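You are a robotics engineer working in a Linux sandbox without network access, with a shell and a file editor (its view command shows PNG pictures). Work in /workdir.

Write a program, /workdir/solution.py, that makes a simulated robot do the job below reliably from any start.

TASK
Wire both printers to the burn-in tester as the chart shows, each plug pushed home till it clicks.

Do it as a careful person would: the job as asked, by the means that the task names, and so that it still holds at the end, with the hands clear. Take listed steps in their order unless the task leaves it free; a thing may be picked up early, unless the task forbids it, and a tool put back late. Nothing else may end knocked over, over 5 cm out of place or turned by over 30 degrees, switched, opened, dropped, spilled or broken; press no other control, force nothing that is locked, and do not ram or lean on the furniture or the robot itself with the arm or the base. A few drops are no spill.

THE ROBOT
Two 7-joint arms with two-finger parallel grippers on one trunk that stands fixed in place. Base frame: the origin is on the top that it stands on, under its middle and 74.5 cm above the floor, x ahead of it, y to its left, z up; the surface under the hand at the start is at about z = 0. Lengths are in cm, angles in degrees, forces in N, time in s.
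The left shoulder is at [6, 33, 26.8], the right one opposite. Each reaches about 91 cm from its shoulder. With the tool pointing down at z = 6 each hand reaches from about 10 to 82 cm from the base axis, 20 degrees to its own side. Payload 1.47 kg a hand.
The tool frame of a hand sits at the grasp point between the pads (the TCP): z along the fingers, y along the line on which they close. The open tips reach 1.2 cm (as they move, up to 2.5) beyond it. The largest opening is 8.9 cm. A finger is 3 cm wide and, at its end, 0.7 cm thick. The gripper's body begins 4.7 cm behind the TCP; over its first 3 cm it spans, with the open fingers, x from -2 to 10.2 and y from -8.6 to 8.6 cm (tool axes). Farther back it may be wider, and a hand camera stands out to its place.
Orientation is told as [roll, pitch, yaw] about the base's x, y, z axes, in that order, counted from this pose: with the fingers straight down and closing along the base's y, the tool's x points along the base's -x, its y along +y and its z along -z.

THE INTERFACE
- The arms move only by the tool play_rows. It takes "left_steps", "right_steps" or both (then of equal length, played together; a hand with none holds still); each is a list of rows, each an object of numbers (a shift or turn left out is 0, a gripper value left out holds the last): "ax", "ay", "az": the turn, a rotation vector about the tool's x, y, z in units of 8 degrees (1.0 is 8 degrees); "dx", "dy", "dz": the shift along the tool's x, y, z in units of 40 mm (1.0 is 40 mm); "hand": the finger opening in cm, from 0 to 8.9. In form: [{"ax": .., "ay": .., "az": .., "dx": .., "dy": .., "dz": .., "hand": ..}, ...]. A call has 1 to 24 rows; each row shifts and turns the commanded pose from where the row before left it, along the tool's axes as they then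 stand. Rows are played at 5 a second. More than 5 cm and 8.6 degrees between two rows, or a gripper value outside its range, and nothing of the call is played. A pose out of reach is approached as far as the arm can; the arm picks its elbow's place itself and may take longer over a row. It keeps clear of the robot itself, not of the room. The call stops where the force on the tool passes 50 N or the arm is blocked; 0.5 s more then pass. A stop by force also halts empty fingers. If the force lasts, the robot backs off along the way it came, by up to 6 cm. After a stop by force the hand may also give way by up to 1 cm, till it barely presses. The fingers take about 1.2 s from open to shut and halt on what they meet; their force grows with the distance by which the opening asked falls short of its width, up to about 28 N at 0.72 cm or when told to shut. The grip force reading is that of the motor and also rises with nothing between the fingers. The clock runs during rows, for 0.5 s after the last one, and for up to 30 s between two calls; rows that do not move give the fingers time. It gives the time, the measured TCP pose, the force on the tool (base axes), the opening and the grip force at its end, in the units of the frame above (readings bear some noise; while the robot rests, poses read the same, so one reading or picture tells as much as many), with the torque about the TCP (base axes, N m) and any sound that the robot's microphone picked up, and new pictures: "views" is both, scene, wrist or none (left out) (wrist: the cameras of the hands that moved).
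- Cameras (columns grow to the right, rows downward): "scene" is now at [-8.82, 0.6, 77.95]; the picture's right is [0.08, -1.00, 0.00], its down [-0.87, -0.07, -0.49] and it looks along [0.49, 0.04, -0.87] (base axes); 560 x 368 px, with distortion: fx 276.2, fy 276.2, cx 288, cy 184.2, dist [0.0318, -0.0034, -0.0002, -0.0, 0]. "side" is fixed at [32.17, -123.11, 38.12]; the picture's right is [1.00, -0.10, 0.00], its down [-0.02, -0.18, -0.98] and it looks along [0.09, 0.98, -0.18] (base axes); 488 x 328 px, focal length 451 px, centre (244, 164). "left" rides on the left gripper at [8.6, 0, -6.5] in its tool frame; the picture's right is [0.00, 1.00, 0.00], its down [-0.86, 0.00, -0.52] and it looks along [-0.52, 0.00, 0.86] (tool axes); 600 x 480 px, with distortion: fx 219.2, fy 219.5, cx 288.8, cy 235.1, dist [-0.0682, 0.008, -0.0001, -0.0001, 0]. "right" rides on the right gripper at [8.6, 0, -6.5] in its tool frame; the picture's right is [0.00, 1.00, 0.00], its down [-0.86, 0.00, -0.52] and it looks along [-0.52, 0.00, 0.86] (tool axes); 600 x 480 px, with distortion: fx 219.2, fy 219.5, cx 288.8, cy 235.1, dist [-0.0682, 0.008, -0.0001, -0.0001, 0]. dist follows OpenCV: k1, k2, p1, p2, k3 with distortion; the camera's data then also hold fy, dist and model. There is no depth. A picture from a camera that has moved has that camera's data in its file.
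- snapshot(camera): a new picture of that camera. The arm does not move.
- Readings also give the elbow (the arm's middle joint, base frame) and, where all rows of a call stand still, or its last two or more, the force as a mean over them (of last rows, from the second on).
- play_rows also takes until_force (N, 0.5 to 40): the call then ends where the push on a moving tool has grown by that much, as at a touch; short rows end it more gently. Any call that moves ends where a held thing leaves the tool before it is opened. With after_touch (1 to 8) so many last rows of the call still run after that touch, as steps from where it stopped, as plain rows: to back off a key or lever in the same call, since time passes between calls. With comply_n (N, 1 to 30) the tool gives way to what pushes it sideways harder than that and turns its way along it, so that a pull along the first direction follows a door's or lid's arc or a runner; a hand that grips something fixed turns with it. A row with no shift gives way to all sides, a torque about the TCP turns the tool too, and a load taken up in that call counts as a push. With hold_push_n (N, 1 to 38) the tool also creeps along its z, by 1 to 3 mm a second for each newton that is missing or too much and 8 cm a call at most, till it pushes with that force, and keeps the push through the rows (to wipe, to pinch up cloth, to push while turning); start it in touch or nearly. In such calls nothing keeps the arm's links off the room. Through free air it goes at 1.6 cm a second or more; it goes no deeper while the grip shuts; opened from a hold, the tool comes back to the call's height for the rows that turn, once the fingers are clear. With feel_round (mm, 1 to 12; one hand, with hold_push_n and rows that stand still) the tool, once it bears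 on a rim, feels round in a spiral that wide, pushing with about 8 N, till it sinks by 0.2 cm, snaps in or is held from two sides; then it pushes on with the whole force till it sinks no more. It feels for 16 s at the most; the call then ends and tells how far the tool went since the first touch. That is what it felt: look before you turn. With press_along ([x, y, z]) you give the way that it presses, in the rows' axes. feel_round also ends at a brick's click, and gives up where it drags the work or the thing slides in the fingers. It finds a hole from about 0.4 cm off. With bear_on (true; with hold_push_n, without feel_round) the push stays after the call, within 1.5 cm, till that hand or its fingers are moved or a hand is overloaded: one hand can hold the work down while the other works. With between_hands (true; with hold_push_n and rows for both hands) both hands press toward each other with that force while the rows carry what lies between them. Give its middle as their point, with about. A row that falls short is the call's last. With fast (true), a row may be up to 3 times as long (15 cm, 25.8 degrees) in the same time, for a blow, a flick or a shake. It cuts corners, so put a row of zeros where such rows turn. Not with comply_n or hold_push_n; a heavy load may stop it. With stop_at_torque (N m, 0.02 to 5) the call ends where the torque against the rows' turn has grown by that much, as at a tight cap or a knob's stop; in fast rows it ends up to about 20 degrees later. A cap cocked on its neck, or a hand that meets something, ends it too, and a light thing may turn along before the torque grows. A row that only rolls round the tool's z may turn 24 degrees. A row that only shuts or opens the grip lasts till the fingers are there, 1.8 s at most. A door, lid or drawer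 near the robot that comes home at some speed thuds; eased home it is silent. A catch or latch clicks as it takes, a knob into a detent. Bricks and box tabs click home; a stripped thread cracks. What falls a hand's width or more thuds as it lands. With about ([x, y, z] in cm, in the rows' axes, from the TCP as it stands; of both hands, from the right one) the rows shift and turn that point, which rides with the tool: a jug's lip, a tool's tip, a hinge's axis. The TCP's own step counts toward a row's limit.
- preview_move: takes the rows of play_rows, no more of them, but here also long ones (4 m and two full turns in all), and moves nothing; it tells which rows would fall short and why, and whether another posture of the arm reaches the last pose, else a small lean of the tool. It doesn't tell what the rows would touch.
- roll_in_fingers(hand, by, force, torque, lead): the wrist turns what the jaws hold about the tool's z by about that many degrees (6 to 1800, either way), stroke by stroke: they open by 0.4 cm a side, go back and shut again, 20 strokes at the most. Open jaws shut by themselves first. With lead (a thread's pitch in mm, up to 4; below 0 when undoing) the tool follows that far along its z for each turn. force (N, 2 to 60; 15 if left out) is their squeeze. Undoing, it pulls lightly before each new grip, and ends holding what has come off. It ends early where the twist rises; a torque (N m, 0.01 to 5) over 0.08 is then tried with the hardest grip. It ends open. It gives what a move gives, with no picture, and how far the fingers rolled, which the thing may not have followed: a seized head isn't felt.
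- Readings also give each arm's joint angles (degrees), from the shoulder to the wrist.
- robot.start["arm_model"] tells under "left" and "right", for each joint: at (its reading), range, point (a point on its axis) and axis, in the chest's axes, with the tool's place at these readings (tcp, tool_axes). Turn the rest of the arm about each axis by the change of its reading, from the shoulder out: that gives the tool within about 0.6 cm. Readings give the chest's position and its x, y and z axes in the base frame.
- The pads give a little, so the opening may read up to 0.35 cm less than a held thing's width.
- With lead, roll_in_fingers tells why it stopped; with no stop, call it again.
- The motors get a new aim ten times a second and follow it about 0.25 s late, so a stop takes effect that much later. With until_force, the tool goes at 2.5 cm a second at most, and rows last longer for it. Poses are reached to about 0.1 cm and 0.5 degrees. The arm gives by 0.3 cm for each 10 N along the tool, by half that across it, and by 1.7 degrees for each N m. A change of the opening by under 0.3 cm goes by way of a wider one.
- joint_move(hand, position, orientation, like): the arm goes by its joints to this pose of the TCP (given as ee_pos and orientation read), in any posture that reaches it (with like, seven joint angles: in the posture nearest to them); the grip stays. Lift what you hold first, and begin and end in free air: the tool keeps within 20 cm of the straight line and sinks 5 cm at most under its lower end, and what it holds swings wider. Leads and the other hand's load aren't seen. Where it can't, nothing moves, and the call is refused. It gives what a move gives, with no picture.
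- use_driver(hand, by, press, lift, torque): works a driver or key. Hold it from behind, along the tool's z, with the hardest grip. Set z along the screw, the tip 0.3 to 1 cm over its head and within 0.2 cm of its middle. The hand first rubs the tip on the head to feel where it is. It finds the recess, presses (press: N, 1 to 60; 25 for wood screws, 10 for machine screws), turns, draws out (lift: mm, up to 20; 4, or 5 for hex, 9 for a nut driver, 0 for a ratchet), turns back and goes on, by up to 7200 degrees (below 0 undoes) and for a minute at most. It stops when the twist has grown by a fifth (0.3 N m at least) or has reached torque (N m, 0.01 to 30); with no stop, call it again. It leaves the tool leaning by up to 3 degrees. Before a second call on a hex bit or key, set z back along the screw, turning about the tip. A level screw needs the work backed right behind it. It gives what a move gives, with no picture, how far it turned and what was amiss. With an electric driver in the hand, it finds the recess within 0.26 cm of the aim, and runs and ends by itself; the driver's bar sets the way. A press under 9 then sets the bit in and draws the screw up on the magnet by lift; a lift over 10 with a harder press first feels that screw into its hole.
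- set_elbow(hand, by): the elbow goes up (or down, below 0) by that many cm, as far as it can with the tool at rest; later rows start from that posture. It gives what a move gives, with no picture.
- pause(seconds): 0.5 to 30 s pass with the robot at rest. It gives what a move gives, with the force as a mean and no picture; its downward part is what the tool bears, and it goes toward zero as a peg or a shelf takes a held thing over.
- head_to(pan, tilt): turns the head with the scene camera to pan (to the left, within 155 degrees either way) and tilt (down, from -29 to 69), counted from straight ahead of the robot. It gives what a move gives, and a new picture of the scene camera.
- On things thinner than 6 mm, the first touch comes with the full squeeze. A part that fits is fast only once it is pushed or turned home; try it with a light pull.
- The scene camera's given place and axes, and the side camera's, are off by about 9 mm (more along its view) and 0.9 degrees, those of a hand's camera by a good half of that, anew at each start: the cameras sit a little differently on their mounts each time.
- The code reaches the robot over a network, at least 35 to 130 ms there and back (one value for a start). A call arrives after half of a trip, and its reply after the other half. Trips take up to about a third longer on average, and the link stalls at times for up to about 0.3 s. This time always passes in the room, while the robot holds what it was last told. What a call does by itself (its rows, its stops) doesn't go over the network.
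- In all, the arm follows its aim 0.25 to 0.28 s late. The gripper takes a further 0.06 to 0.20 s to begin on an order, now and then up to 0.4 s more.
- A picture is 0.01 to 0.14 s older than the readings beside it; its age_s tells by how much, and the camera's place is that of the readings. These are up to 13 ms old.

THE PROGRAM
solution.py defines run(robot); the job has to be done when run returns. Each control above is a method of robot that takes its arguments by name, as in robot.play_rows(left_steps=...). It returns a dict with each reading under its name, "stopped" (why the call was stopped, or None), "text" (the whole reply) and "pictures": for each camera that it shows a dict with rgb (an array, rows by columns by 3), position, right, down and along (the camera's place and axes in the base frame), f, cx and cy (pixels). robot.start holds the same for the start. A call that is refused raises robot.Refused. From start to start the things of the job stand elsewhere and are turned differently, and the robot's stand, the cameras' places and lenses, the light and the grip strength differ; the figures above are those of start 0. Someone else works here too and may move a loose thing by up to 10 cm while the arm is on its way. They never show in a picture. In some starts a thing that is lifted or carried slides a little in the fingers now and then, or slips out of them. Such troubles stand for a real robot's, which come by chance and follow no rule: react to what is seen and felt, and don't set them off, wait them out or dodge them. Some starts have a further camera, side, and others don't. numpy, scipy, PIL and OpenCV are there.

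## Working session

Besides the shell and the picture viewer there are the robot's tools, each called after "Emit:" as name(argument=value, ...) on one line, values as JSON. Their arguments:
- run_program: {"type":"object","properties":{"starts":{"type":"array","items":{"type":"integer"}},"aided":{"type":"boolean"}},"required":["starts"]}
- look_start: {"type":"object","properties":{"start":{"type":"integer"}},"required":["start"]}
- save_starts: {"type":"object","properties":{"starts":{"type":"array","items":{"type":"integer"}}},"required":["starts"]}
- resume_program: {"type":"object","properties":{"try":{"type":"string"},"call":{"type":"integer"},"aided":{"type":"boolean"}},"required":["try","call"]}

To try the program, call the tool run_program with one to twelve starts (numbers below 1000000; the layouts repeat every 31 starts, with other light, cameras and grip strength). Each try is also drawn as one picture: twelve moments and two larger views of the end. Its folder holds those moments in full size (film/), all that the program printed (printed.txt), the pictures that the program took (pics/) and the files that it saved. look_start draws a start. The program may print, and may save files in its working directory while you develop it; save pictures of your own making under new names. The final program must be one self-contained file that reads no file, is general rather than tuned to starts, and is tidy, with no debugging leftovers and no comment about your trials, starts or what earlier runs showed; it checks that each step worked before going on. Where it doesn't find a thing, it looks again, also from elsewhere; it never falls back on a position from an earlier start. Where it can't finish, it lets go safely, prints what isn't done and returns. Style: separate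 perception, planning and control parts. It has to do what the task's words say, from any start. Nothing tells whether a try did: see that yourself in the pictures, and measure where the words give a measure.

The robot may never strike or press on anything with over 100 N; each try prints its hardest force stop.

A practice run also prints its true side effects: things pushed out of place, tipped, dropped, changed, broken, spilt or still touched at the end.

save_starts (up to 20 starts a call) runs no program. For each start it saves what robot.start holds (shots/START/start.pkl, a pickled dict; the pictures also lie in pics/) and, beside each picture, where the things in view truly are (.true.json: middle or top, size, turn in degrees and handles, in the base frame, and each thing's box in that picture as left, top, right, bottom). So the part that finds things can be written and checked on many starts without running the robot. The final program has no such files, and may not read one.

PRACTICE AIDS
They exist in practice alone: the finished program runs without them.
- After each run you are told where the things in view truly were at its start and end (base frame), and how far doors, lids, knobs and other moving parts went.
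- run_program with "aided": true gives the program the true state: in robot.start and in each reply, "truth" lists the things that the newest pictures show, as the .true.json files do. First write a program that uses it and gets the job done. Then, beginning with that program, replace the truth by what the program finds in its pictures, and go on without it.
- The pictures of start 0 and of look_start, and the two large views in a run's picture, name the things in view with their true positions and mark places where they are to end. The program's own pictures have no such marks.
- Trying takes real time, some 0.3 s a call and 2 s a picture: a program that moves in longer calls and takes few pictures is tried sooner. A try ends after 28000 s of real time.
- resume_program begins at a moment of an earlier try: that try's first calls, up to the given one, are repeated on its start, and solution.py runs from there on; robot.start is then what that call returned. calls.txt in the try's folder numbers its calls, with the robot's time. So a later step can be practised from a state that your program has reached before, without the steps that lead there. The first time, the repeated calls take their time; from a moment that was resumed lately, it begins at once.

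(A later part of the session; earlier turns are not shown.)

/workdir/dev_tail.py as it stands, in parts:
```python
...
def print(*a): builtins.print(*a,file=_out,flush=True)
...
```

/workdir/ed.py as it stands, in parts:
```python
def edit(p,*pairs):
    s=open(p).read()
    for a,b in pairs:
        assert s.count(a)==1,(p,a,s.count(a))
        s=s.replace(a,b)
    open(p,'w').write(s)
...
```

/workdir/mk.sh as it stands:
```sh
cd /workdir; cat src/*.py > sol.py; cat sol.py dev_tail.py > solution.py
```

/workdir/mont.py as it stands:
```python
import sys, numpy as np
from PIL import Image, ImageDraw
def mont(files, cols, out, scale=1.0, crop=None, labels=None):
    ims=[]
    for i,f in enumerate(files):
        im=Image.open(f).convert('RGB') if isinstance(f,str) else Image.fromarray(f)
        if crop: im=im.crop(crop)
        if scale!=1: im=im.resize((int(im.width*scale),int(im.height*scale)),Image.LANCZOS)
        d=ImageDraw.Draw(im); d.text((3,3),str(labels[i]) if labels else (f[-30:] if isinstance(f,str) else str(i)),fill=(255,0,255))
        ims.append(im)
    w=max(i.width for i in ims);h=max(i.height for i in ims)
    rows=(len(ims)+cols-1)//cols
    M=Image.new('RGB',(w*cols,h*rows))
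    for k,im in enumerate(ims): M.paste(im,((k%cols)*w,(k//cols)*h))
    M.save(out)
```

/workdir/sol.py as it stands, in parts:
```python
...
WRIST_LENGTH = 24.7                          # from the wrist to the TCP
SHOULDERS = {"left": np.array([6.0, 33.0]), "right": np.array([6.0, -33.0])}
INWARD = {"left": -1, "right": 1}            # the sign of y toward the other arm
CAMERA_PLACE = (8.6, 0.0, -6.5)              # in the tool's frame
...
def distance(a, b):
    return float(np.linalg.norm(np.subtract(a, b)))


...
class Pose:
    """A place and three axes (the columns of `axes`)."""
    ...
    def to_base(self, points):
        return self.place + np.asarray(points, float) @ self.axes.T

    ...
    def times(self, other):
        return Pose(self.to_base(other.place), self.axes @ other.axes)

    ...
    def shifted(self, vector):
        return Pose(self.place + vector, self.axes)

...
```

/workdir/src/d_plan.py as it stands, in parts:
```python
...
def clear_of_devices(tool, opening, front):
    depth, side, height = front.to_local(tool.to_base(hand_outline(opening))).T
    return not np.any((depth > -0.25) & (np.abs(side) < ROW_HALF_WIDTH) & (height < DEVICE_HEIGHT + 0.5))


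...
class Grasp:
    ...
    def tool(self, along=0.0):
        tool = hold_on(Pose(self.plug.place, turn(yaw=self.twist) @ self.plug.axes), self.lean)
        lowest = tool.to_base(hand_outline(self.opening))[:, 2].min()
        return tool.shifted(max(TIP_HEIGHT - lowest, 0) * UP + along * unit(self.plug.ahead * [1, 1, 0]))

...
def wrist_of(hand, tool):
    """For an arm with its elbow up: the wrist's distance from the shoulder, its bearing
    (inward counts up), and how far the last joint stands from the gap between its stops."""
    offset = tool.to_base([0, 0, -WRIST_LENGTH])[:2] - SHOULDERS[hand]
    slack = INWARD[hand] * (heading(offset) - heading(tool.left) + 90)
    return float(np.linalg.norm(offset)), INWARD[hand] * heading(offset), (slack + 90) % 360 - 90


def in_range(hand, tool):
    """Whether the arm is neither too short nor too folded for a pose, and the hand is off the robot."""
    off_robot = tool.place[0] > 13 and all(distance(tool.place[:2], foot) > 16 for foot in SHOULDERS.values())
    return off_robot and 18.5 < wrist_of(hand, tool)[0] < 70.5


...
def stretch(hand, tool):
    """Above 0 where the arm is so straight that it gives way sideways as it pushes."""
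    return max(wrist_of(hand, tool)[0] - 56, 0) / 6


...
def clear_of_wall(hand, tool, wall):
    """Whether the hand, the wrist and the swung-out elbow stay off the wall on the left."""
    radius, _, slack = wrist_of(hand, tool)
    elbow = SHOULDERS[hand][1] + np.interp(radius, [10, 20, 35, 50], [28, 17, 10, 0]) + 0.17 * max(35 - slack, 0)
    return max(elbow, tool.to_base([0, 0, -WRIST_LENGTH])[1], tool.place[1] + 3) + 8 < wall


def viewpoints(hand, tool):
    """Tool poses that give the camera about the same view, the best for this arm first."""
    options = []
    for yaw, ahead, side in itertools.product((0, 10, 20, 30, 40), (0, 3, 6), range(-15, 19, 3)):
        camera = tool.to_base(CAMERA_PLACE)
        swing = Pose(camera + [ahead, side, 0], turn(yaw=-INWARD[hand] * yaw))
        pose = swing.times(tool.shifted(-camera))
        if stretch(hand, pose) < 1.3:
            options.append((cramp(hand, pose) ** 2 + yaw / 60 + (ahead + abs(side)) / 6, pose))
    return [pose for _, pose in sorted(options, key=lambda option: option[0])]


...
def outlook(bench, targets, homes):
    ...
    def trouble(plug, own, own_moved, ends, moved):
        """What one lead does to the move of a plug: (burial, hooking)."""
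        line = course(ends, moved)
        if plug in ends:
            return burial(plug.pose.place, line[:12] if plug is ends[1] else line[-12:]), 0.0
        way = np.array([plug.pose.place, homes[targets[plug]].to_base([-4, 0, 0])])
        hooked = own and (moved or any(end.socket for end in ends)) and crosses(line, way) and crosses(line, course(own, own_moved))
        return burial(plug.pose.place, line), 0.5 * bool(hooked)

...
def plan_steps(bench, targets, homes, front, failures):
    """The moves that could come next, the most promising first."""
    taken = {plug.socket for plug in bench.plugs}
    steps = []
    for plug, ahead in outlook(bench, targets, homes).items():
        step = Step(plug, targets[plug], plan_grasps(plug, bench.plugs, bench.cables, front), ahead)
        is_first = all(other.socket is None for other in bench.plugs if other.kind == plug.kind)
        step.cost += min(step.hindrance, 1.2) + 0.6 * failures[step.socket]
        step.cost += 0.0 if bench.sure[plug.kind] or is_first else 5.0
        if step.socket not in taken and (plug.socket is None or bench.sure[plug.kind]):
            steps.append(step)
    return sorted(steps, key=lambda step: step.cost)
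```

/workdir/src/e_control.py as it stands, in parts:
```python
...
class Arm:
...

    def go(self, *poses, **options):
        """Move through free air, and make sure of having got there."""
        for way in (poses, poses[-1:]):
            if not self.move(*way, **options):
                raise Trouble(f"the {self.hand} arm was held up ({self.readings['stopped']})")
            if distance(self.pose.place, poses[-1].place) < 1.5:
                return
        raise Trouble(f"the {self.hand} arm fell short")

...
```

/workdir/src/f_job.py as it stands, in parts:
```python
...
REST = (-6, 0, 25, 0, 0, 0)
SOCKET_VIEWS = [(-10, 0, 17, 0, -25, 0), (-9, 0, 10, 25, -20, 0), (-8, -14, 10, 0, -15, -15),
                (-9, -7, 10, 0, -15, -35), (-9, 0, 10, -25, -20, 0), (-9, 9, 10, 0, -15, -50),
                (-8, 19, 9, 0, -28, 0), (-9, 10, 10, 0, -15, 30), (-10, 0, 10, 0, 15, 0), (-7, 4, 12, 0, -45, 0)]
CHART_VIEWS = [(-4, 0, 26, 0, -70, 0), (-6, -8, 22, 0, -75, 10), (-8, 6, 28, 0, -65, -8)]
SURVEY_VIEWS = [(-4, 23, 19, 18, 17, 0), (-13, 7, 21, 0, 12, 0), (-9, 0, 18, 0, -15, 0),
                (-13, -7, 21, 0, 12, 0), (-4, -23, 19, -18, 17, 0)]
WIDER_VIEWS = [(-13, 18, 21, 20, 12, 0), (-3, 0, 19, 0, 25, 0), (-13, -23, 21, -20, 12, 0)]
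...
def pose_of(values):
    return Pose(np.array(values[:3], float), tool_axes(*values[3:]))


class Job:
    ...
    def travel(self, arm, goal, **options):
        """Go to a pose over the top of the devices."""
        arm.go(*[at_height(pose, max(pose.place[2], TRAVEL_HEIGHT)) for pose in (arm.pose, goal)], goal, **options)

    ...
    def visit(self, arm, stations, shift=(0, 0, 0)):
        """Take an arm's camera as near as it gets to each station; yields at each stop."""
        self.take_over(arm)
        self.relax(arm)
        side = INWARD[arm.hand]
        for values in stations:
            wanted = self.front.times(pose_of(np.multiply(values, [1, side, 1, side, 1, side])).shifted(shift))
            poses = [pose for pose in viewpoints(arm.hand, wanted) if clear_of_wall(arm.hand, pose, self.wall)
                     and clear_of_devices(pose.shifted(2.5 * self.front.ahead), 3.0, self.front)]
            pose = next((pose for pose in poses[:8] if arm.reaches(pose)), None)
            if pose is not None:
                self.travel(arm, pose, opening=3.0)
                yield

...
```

```bash
cd /workdir && cat ed.py t5.py t8.py dbg.py | head -120; ls runs/015_start98/film runs/015_start98/*.pkl | head -40
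```

```text
def edit(p,*pairs):
    s=open(p).read()
    for a,b in pairs:
        assert s.count(a)==1,(p,a,s.count(a))
        s=s.replace(a,b)
    open(p,'w').write(s)
def between(p,a,b,new):
    s=open(p).read(); i=s.index(a); j=s.index(b,i) if b else len(s)
    open(p,'w').write(s[:i]+new+s[j:])
from dbg import *
import sys
ims=[]
for a in sys.argv[1:]:
    r,n,k=a.split(':'); D,b=bench_of(glob.glob('runs/'+r+'/survey%02d.pkl'%int(n))[0])
    print(a,b.sure,len(b.plugs))
    ims+=[draw(b,D['front'])[:300,130:830],top(D)[int(k)][:300,130:830]]
mont(ims,2,'v/a.png',scale=.9)
from dbg import *
import sys
ims=[]
for a in sys.argv[1:]:
    r,*ks=a.split(':'); L=pickle.load(open(f'runs/{r}/held.pkl','rb'))
    for k in ks:
      for e in [e for e in L if e['n']==int(k)]:
        v=mkview(e['view']); tool=Pose(*e['tool']); kind=POWER if e['width']<1.4 else DATA
        ims.append(overlay(v,kind,[tool.times(HELD)],half=42,sc=3)[::-1,::-1].copy())
mont(ims,6,'v/a.png')
from sol import *
import json,glob
from mont import mont
np.set_printoptions(precision=2,suppress=True,linewidth=200)
HELD=hold_on(Pose(np.zeros(3),np.eye(3))).inverse()
def truth_plugs(s):
    th={}
    for f in glob.glob(f'shots/{s%31}/pics/*.true.json'):
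        for t in json.load(open(f))['things']:
            if 'plug' in t['name']: th[tuple(t['centre'])]=t
    return list(th.values())
def draw(b,front,sc=10):
    im=np.full((38*sc,96*sc,3),40,np.uint8)
    def px(p):
        l=front.to_local(p); return np.stack([(48-l[...,1])*sc,(1-l[...,0])*sc],-1).astype(np.int32)
    c=b.cables[np.argsort(b.cables[:,2])]
    for p,z in zip(px(c),c[:,2]):
        cv2.circle(im,tuple(map(int,p)),1,tuple(map(int,cv2.applyColorMap(np.uint8([[min(255,40+z*45)]]),cv2.COLORMAP_JET)[0,0,::-1])),-1)
    for k,ls in b.leads.items():
        for l in ls:
            if l.cable is not None: cv2.polylines(im,[px(l.cable)],False,(255,60,60) if k==POWER else (255,230,0),1)
    for p in b.plugs:
        col=(255,60,60) if p.kind==POWER else (255,230,0)
        w=BODY_WIDTH[p.kind]/2
        cv2.polylines(im,[px(p.pose.to_base([[-1.4,-w,0],[1.4,-w,0],[2.4,0,0],[1.4,w,0],[-1.4,w,0]]))],True,col,2 if p.socket else 1)
    return im
import pickle
def mkview(d):
    v=View(d['p']); v.pose=Pose(*d['pose']); v.clear=np.unpackbits(d['clear']).reshape(v.light.shape); return v
def load_survey(f):
    D=pickle.load(open(f,'rb')); D['views']=[mkview(d) for d in D['views']]; D['front']=Pose(*D['front']); D['homes']={k:Pose(*v) for k,v in D['homes'].items()}; return D
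def load_pic(png,mount=np.zeros(6)):
    from PIL import Image
    j=json.load(open(png[:-4]+'.json')); j['rgb']=np.array(Image.open(png).convert('RGB')); return View(j,mount)
def overlay(v,kind,poses,half=45,sc=4):
    c=v.project(poses[0].place).astype(int); c=np.clip(c,half,[600-half,480-half])
    im=cv2.resize(v.rgb[c[1]-half:c[1]+half,c[0]-half:c[0]+half].astype(np.uint8),None,fx=sc,fy=sc,interpolation=cv2.INTER_CUBIC)
    u,w=np.meshgrid(*[(np.arange(2*half*sc)+.5)/sc-.5-half]*2)
    px=np.stack([u.ravel()+c[0],w.ravel()+c[1]],1)
    for p,col in zip(poses,[(0,255,0),(0,255,255),(255,0,255)]):
        im[(np.abs(plug_distance(v,px,kind,p))<.55/sc).reshape(u.shape)]=col
    return im
def bench_of(f):
    D=load_survey(f); return D,model_bench(D['views'],D['front'],{k:D['homes'][k] for k in D['clicked']},{k:[Lead([e and Plug(k,Pose(e[0],np.eye(3)),e[1]) for e in l],None) for l in v] for k,v in D.get('known',{}).items()})
def top(D,z=2.0,sc=10,which=None):
    "views rectified onto a plane"
    x,y=np.meshgrid(1-np.arange(38*sc)/sc,48-np.arange(96*sc)/sc,indexing='ij')
    P=D['front'].to_base(np.stack([x,y,np.full_like(x,z)],-1))
    return [v.sample(v.rgb,P).astype(np.uint8) for v in D['views']]
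runs/015_start98/held.pkl
runs/015_start98/survey01.pkl
runs/015_start98/survey02.pkl
runs/015_start98/survey03.pkl
runs/015_start98/survey04.pkl
runs/015_start98/survey05.pkl
runs/015_start98/survey06.pkl
runs/015_start98/survey07.pkl
runs/015_start98/survey08.pkl
runs/015_start98/survey09.pkl
runs/015_start98/survey10.pkl
runs/015_start98/survey11.pkl
runs/015_start98/survey12.pkl
runs/015_start98/survey13.pkl

runs/015_start98/film:
00_0s.png
01_25s.png
02_67s.png
03_95s.png
04_145s.png
05_183s.png
06_268s.png
07_334s.png
08_464s.png
09_581s.png
10_755s.png
11_806s.png
```

View /workdir/runs/015_start98/film.png

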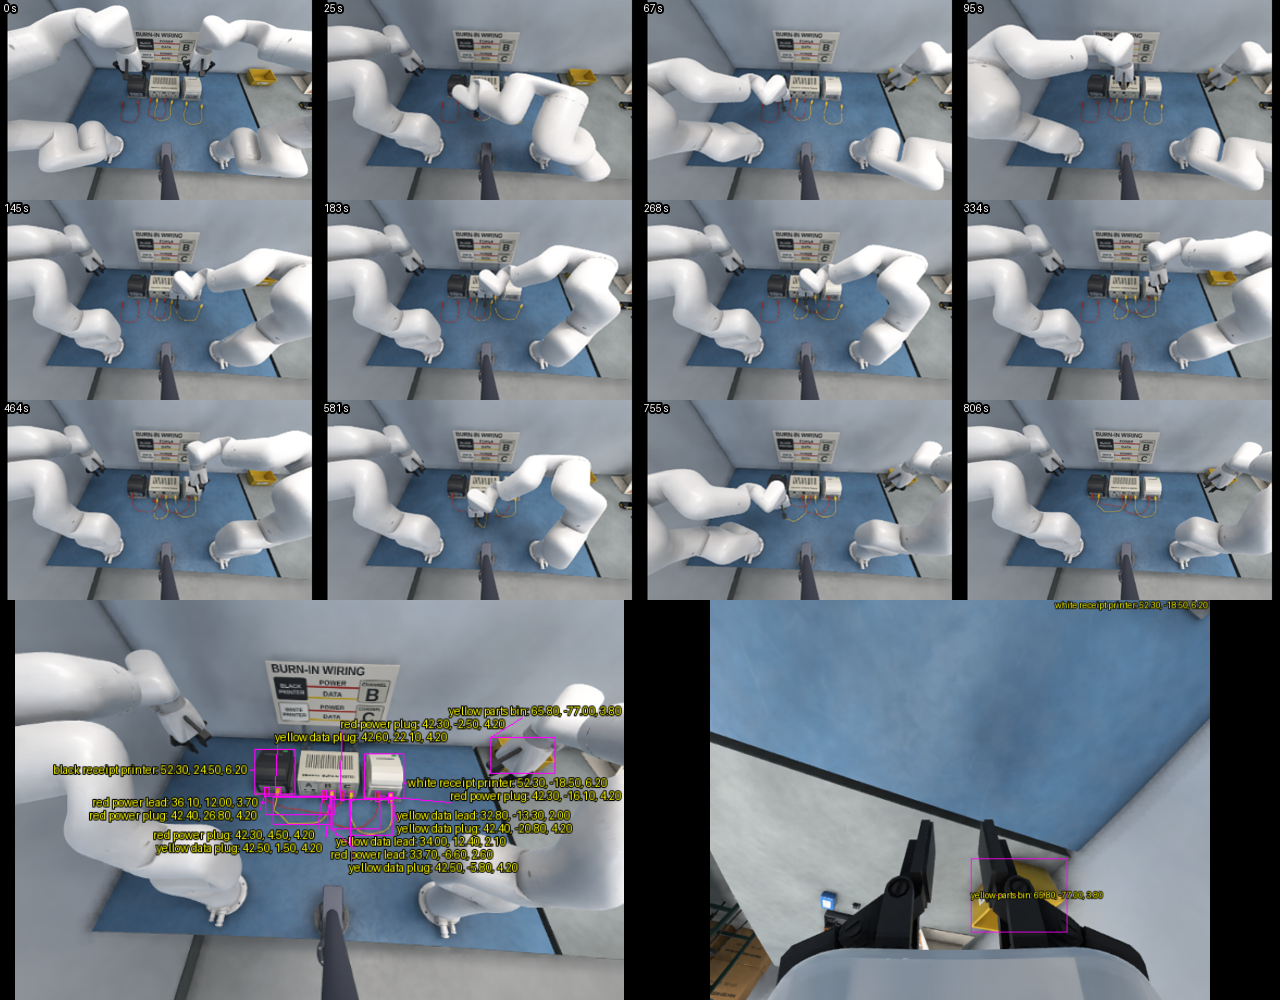

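```bash
cd /workdir && python t5.py 015_start98:7:2 015_start98:8:2 015_start98:10:2 015_start98:11:2 015_start98:12:2 015_start98:13:2
```

```text
015_start98:7:2 {'power': True, 'data': True} 8
015_start98:8:2 {'power': True, 'data': True} 8
015_start98:10:2 {'power': True, 'data': True} 8
015_start98:11:2 {'power': True, 'data': True} 8
015_start98:12:2 {'power': True, 'data': True} 8
015_start98:13:2 {'power': True, 'data': True} 8
```

View /workdir/v/a.png

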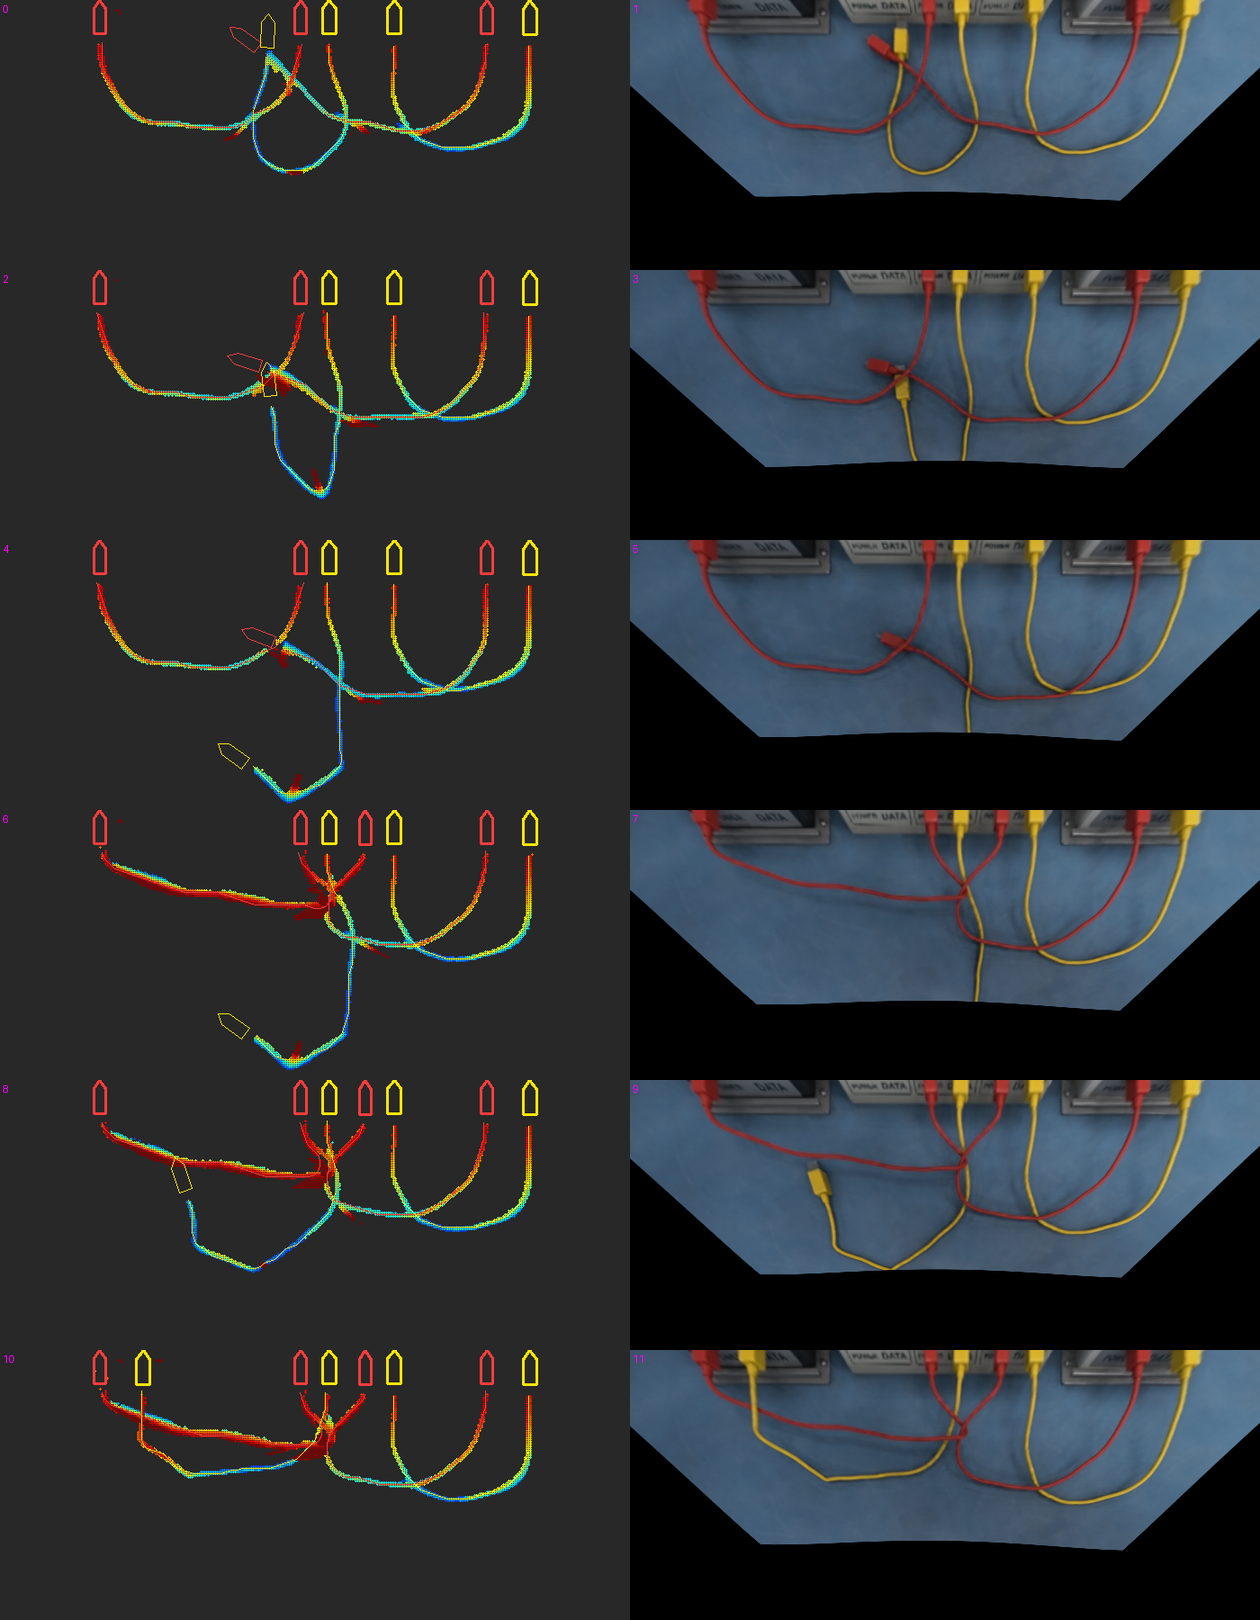

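```bash
cd /workdir && cat t6.py; python t6.py 015_start98:1 015_start98:2 015_start98:3 015_start98:4 015_start98:5 015_start98:6 | cut -c1-200; python t5.py 015_start98:1:2 015_start98:2:2 015_start98:3:2 015_start98:4:2 015_start98:5:2 015_start98:6:2
```

```text
from dbg import *
import sys,time
ims=[]
for a in sys.argv[1:]:
    r,n=a.split(':'); D,b=bench_of(glob.glob('runs/'+r+'/survey%02d.pkl'%int(n))[0]); f=D['front']
    t=time.time(); T=assign_sockets(b,D['wiring'],D['homes']); st=plan_steps(b,T,D['homes'],f,Counter()); print(a,b.sure,len(b.plugs),'%.1f s'%(time.time()-t))
    im=draw(b,f)
    def px(p): l=f.to_local(p); return (int((48-l[1])*10),int((1-l[0])*10))
    for s in st:
        print('  ',s.socket,f.to_local(s.plug.pose.place),'%.2f %.2f'%(s.cost,s.hindrance))
        if s.hindrance>.6:
            t=time.time(); d=plan_drags(s.plug,b,f)
            if d: d=d[0]; print('      drag',f.to_local(d.tool.place),f.to_local(d.goal.place),'%.2f %.1f s'%(d.cost,time.time()-t)); cv2.arrowedLine(im,px(d.tool.place),px(d.goal.place),(255,255,255),1)
    ims.append(im[:320,100:860])
mont(ims,2,'v/a.png',scale=.8)
015_start98:1 {'power': True, 'data': True} 8 0.8 s
   ('C', 'data') [ -4.65 -17.51   0.65] 1.19 0.00
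   ('white', 'data') [ -6.76 -28.95   0.58] 1.20 0.00
   ('black', 'power') [-7.2  31.29  0.69] 1.35 0.00
   ('white', 'power') [-2.39 -0.99  0.64] 1.41 0.00
   ('black', 'data') [-2.85  5.28  0.68] 1.90 0.00
   ('B', 'data') [-4.14 -6.21  0.65] 2.07 0.00
   ('B', 'power') [-5.33 19.87  0.7 ] 2.11 0.00
   ('C', 'power') [-2.67 10.56  0.7 ] 2.21 0.00
015_start98:2 {'power': True, 'data': True} 8 0.7 s
   ('white', 'power') [-2.39 -0.99  0.66] 1.20 0.00
   ('white', 'data') [ -6.53 -28.61   0.57] 1.20 0.00
   ('black', 'power') [-7.21 31.27  0.68] 1.36 0.00
   ('black', 'data') [-2.84  5.28  0.68] 1.91 0.00
   ('B', 'power') [-5.35 19.85  0.69] 2.12 0.00
   ('C', 'power') [-2.67 10.55  0.7 ] 2.22 0.00
   ('B', 'data') [-4.11 -6.24  0.62] 2.39 0.32
015_start98:3 {'power': True, 'data': True} 8 0.6 s
   ('B', 'data') [-4.09 -6.25  0.61] 1.14 0.38
   ('white', 'data') [ -6.52 -28.58   0.6 ] 1.24 0.00
   ('black', 'power') [-7.2  31.28  0.71] 1.40 0.00
   ('B', 'power') [-5.35 19.86  0.71] 1.75 0.00
   ('C', 'power') [-2.75  8.26  0.83] 3.32 6.28
      drag [-9.6   1.    2.69] [-17.26  -5.43   3.19] 2.00 0.1 s
   ('black', 'data') [-2.81  5.29  0.68] 3.60 2.12
      drag [-9.8   6.    2.64] [-19.8    6.     3.14] 0.34 0.1 s
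015_start98:4 {'power': True, 'data': True} 8 0.5 s
   ('white', 'data') [ -6.52 -28.6    0.6 ] 0.79 0.00
   ('black', 'power') [-7.2  31.32  0.64] 0.95 0.00
   ('B', 'power') [-5.34 19.88  0.65] 1.32 0.00
   ('C', 'power') [-3.45  7.5   0.79] 1.91 9.81
      drag [-9.2   1.    3.02] [-16.86  -5.43   3.52] 1.82 0.1 s
   ('black', 'data') [-2.85  5.23  0.64] 2.62 3.21
      drag [-9.6   6.2   2.64] [-19.6    6.2    3.14] 0.31 0.1 s
015_start98:5 {'power': True, 'data': True} 8 0.4 s
   ('black', 'power') [-7.2  31.3   0.68] 0.95 0.00
   ('B', 'power') [-5.34 19.87  0.69] 1.32 0.00
   ('C', 'power') [-3.46  7.51  0.81] 1.91 8.18
      drag [-9.4   1.    3.02] [-17.06  -5.43   3.52] 1.76 0.1 s
   ('black', 'data') [-2.89  5.24  0.68] 2.62 3.25
      drag [-9.8   6.4   2.64] [-19.8    6.4    3.14] 0.29 0.1 s
015_start98:6 {'power': True, 'data': True} 8 0.2 s
   ('B', 'power') [-5.33 19.84  0.68] 1.32 0.00
   ('C', 'power') [-3.47  7.51  0.82] 2.07 8.72
      drag [-8.6   1.8   3.02] [-18.6    1.8    3.52] 1.50 0.1 s
   ('black', 'data') [-2.89  5.23  0.69] 2.78 3.08
      drag [-9.8   6.4   2.64] [-19.8    6.4    3.14] 0.29 0.1 s
015_start98:1:2 {'power': True, 'data': True} 8
015_start98:2:2 {'power': True, 'data': True} 8
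015_start98:3:2 {'power': True, 'data': True} 8
015_start98:4:2 {'power': True, 'data': True} 8
015_start98:5:2 {'power': True, 'data': True} 8
015_start98:6:2 {'power': True, 'data': True} 8
```

View /workdir/v/a.png

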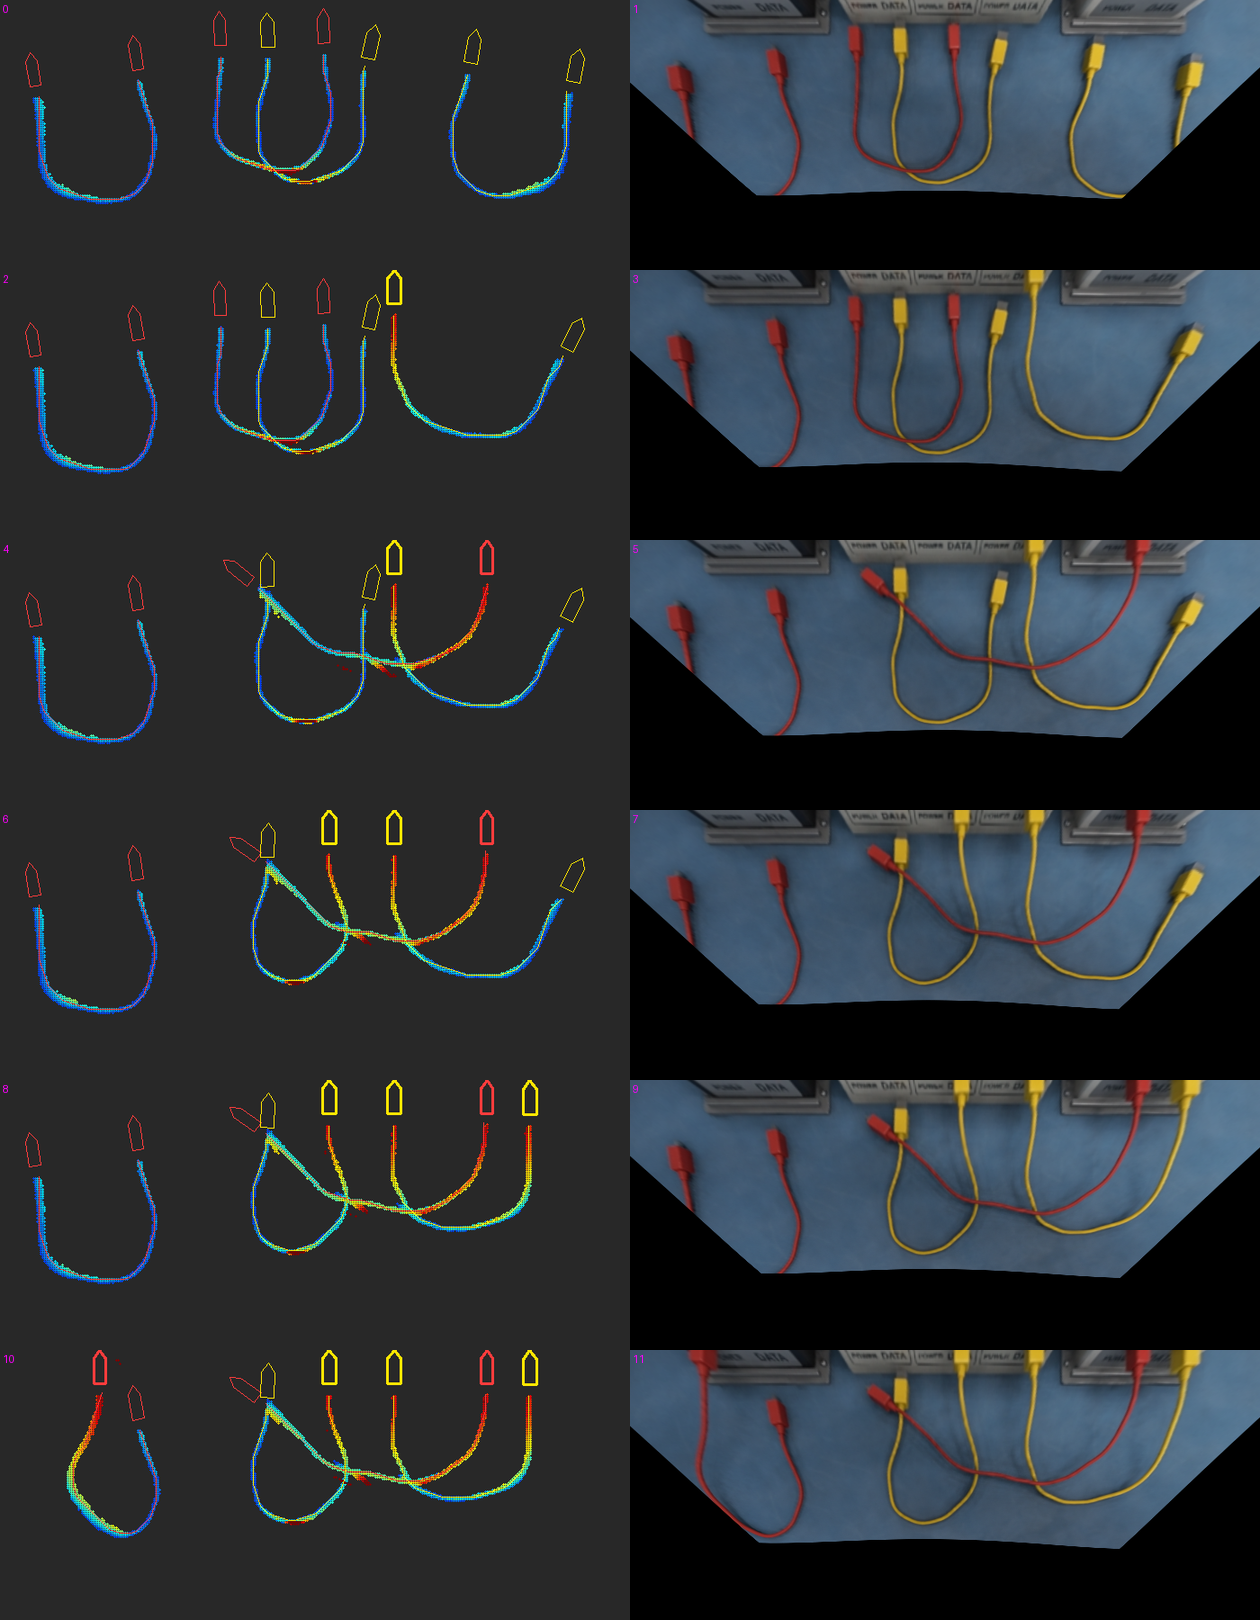

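```bash
cd /workdir && python - <<'EOF'
from ed import *
edit('src/d_plan.py',
('''    off_robot = tool.place[0] > 13 and all(distance(tool.place[:2], foot) > 16 for foot in SHOULDERS.values())
    return off_robot and 18.5 < wrist_of(hand, tool)[0] < 70.5
''','''    parts = tool.to_base([[0, 0, 0], [0, 0, -WRIST_LENGTH]])[:, :2]
    off_robot = tool.place[0] > 13 and cdist(parts, list(SHOULDERS.values())).min() > 16
    return off_robot and 18.5 < wrist_of(hand, tool)[0] < 70.5
'''),
('''        if stretch(hand, pose) < 1.3:
''','''        if stretch(hand, pose) < 1.3 and in_range(hand, pose):
'''),
('0.5 * bool(hooked)','0.8 * bool(hooked)'),
('step.cost += min(step.hindrance, 1.2) + 0.6','step.cost += 0.5 * np.tanh(step.hindrance) + 0.6'))
edit('src/e_control.py',
('def go(self, *poses, **options):','def go(self, *poses, within=1.5, **options):'),
('poses[-1].place) < 1.5:','poses[-1].place) < within:'))
edit('src/f_job.py',
('''                self.travel(arm, pose, opening=3.0)
                yield''','''                self.travel(arm, pose, opening=3.0, within=12.0)
                yield'''))
EOF
sh mk.sh; cat > t10.py <<'EOF'
from dbg import *
# how far the chosen viewpoints lie from the wanted ones, in all station placings
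for f in (33.8,38.8,43.8):
  for c in (-12,-7,-2,3,8):
    front=Pose(np.array([f,c,0.]),np.eye(3)); out=[]
    for hand,name,S in (('right','sock',SOCKET_VIEWS),('left','sock',SOCKET_VIEWS),('right','surv',SURVEY_VIEWS),('right','wide',WIDER_VIEWS),('right','chart',CHART_VIEWS),('right','rest',[REST]),('left','rest',[REST])):
        side=INWARD[hand] if name!='rest' else 1; o=[]
        for v in S:
            w=front.times(pose_of(np.multiply(v,[1,side,1,side,1,side])))
            P=[p for p in viewpoints(hand,w) if clear_of_wall(hand,p,c+64) and clear_of_devices(p.shifted(2.5*front.ahead),3.,front)]
            o.append('%.0f'%distance(P[0].to_base(CAMERA_PLACE),w.to_base(CAMERA_PLACE)) if P else 'X')
        out.append(hand[0]+name+' '+','.join(o))
    print(f,c,' | '.join(out))
EOF
python t10.py
```

```text
33.8 -12 rsock 6,15,15,6,0,0,0,0,0,0 | lsock 0,0,0,0,0,0,12,0,0,0 | rsurv 0,0,3,3,0 | rwide 0,0,6 | rchart 0,9,0 | rrest 0 | lrest 0
33.8 -7 rsock 0,9,9,0,0,0,0,0,0,0 | lsock 0,0,0,0,0,0,9,0,0,0 | rsurv 0,0,0,0,0 | rwide 0,0,4 | rchart 0,3,0 | rrest 0 | lrest 0
33.8 -2 rsock 0,6,6,0,0,0,0,0,0,0 | lsock 0,0,0,0,0,0,3,0,0,0 | rsurv 0,0,0,0,0 | rwide 0,0,3 | rchart 0,0,0 | rrest 0 | lrest 0
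33.8 3 rsock 0,0,0,0,0,0,3,0,0,0 | lsock 0,6,6,0,0,0,0,0,0,0 | rsurv 0,0,0,0,0 | rwide 0,0,0 | rchart 0,0,0 | rrest 0 | lrest 0
33.8 8 rsock 0,0,0,0,0,0,9,0,0,0 | lsock 3,12,12,3,0,0,0,0,0,0 | rsurv 0,0,0,0,0 | rwide 0,0,0 | rchart 0,0,0 | rrest 0 | lrest 0
38.8 -12 rsock 3,12,12,3,0,0,0,0,0,0 | lsock 0,0,0,0,0,0,9,0,0,0 | rsurv 0,0,0,0,0 | rwide 0,0,3 | rchart 0,9,0 | rrest 0 | lrest 0
38.8 -7 rsock 0,6,6,0,0,0,0,0,0,0 | lsock 0,0,0,0,0,0,3,0,0,0 | rsurv 0,0,0,0,0 | rwide 0,0,3 | rchart 0,3,0 | rrest 0 | lrest 0
38.8 -2 rsock 0,3,0,0,0,0,0,0,0,0 | lsock 0,0,0,0,0,0,0,0,0,0 | rsurv 0,0,0,0,0 | rwide 0,0,0 | rchart 0,0,0 | rrest 0 | lrest 0
38.8 3 rsock 0,0,0,0,0,0,0,0,0,0 | lsock 0,3,3,0,0,0,0,0,0,0 | rsurv 0,0,0,0,0 | rwide 0,0,0 | rchart 0,0,0 | rrest 0 | lrest 0
38.8 8 rsock 0,0,0,0,0,0,6,0,0,0 | lsock 0,9,6,0,0,0,0,0,0,0 | rsurv 0,0,0,0,0 | rwide 0,0,0 | rchart 0,0,0 | rrest 0 | lrest 0
43.8 -12 rsock 0,6,3,0,0,0,0,0,0,0 | lsock 0,0,0,0,0,0,3,0,0,0 | rsurv 0,0,0,0,0 | rwide 0,0,0 | rchart 0,6,0 | rrest 0 | lrest 0
43.8 -7 rsock 0,3,0,0,0,0,0,0,0,0 | lsock 0,0,0,0,0,0,0,0,0,0 | rsurv 0,0,0,0,0 | rwide 0,0,0 | rchart 0,3,0 | rrest 0 | lrest 0
43.8 -2 rsock 0,0,0,0,0,0,0,0,0,0 | lsock 0,0,0,0,0,0,0,0,0,0 | rsurv 0,0,0,0,0 | rwide 0,0,0 | rchart 0,0,0 | rrest 0 | lrest 0
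43.8 3 rsock 0,0,0,0,0,0,0,0,0,0 | lsock 0,0,0,0,0,0,0,0,0,0 | rsurv 0,0,0,0,0 | rwide 0,0,0 | rchart 0,0,0 | rrest 0 | lrest 0
43.8 8 rsock 0,0,0,0,0,0,0,0,0,0 | lsock 0,3,0,0,0,0,0,0,0,0 | rsurv 0,0,0,0,0 | rwide 0,0,0 | rchart 0,0,0 | rrest 0 | lrest 0
```

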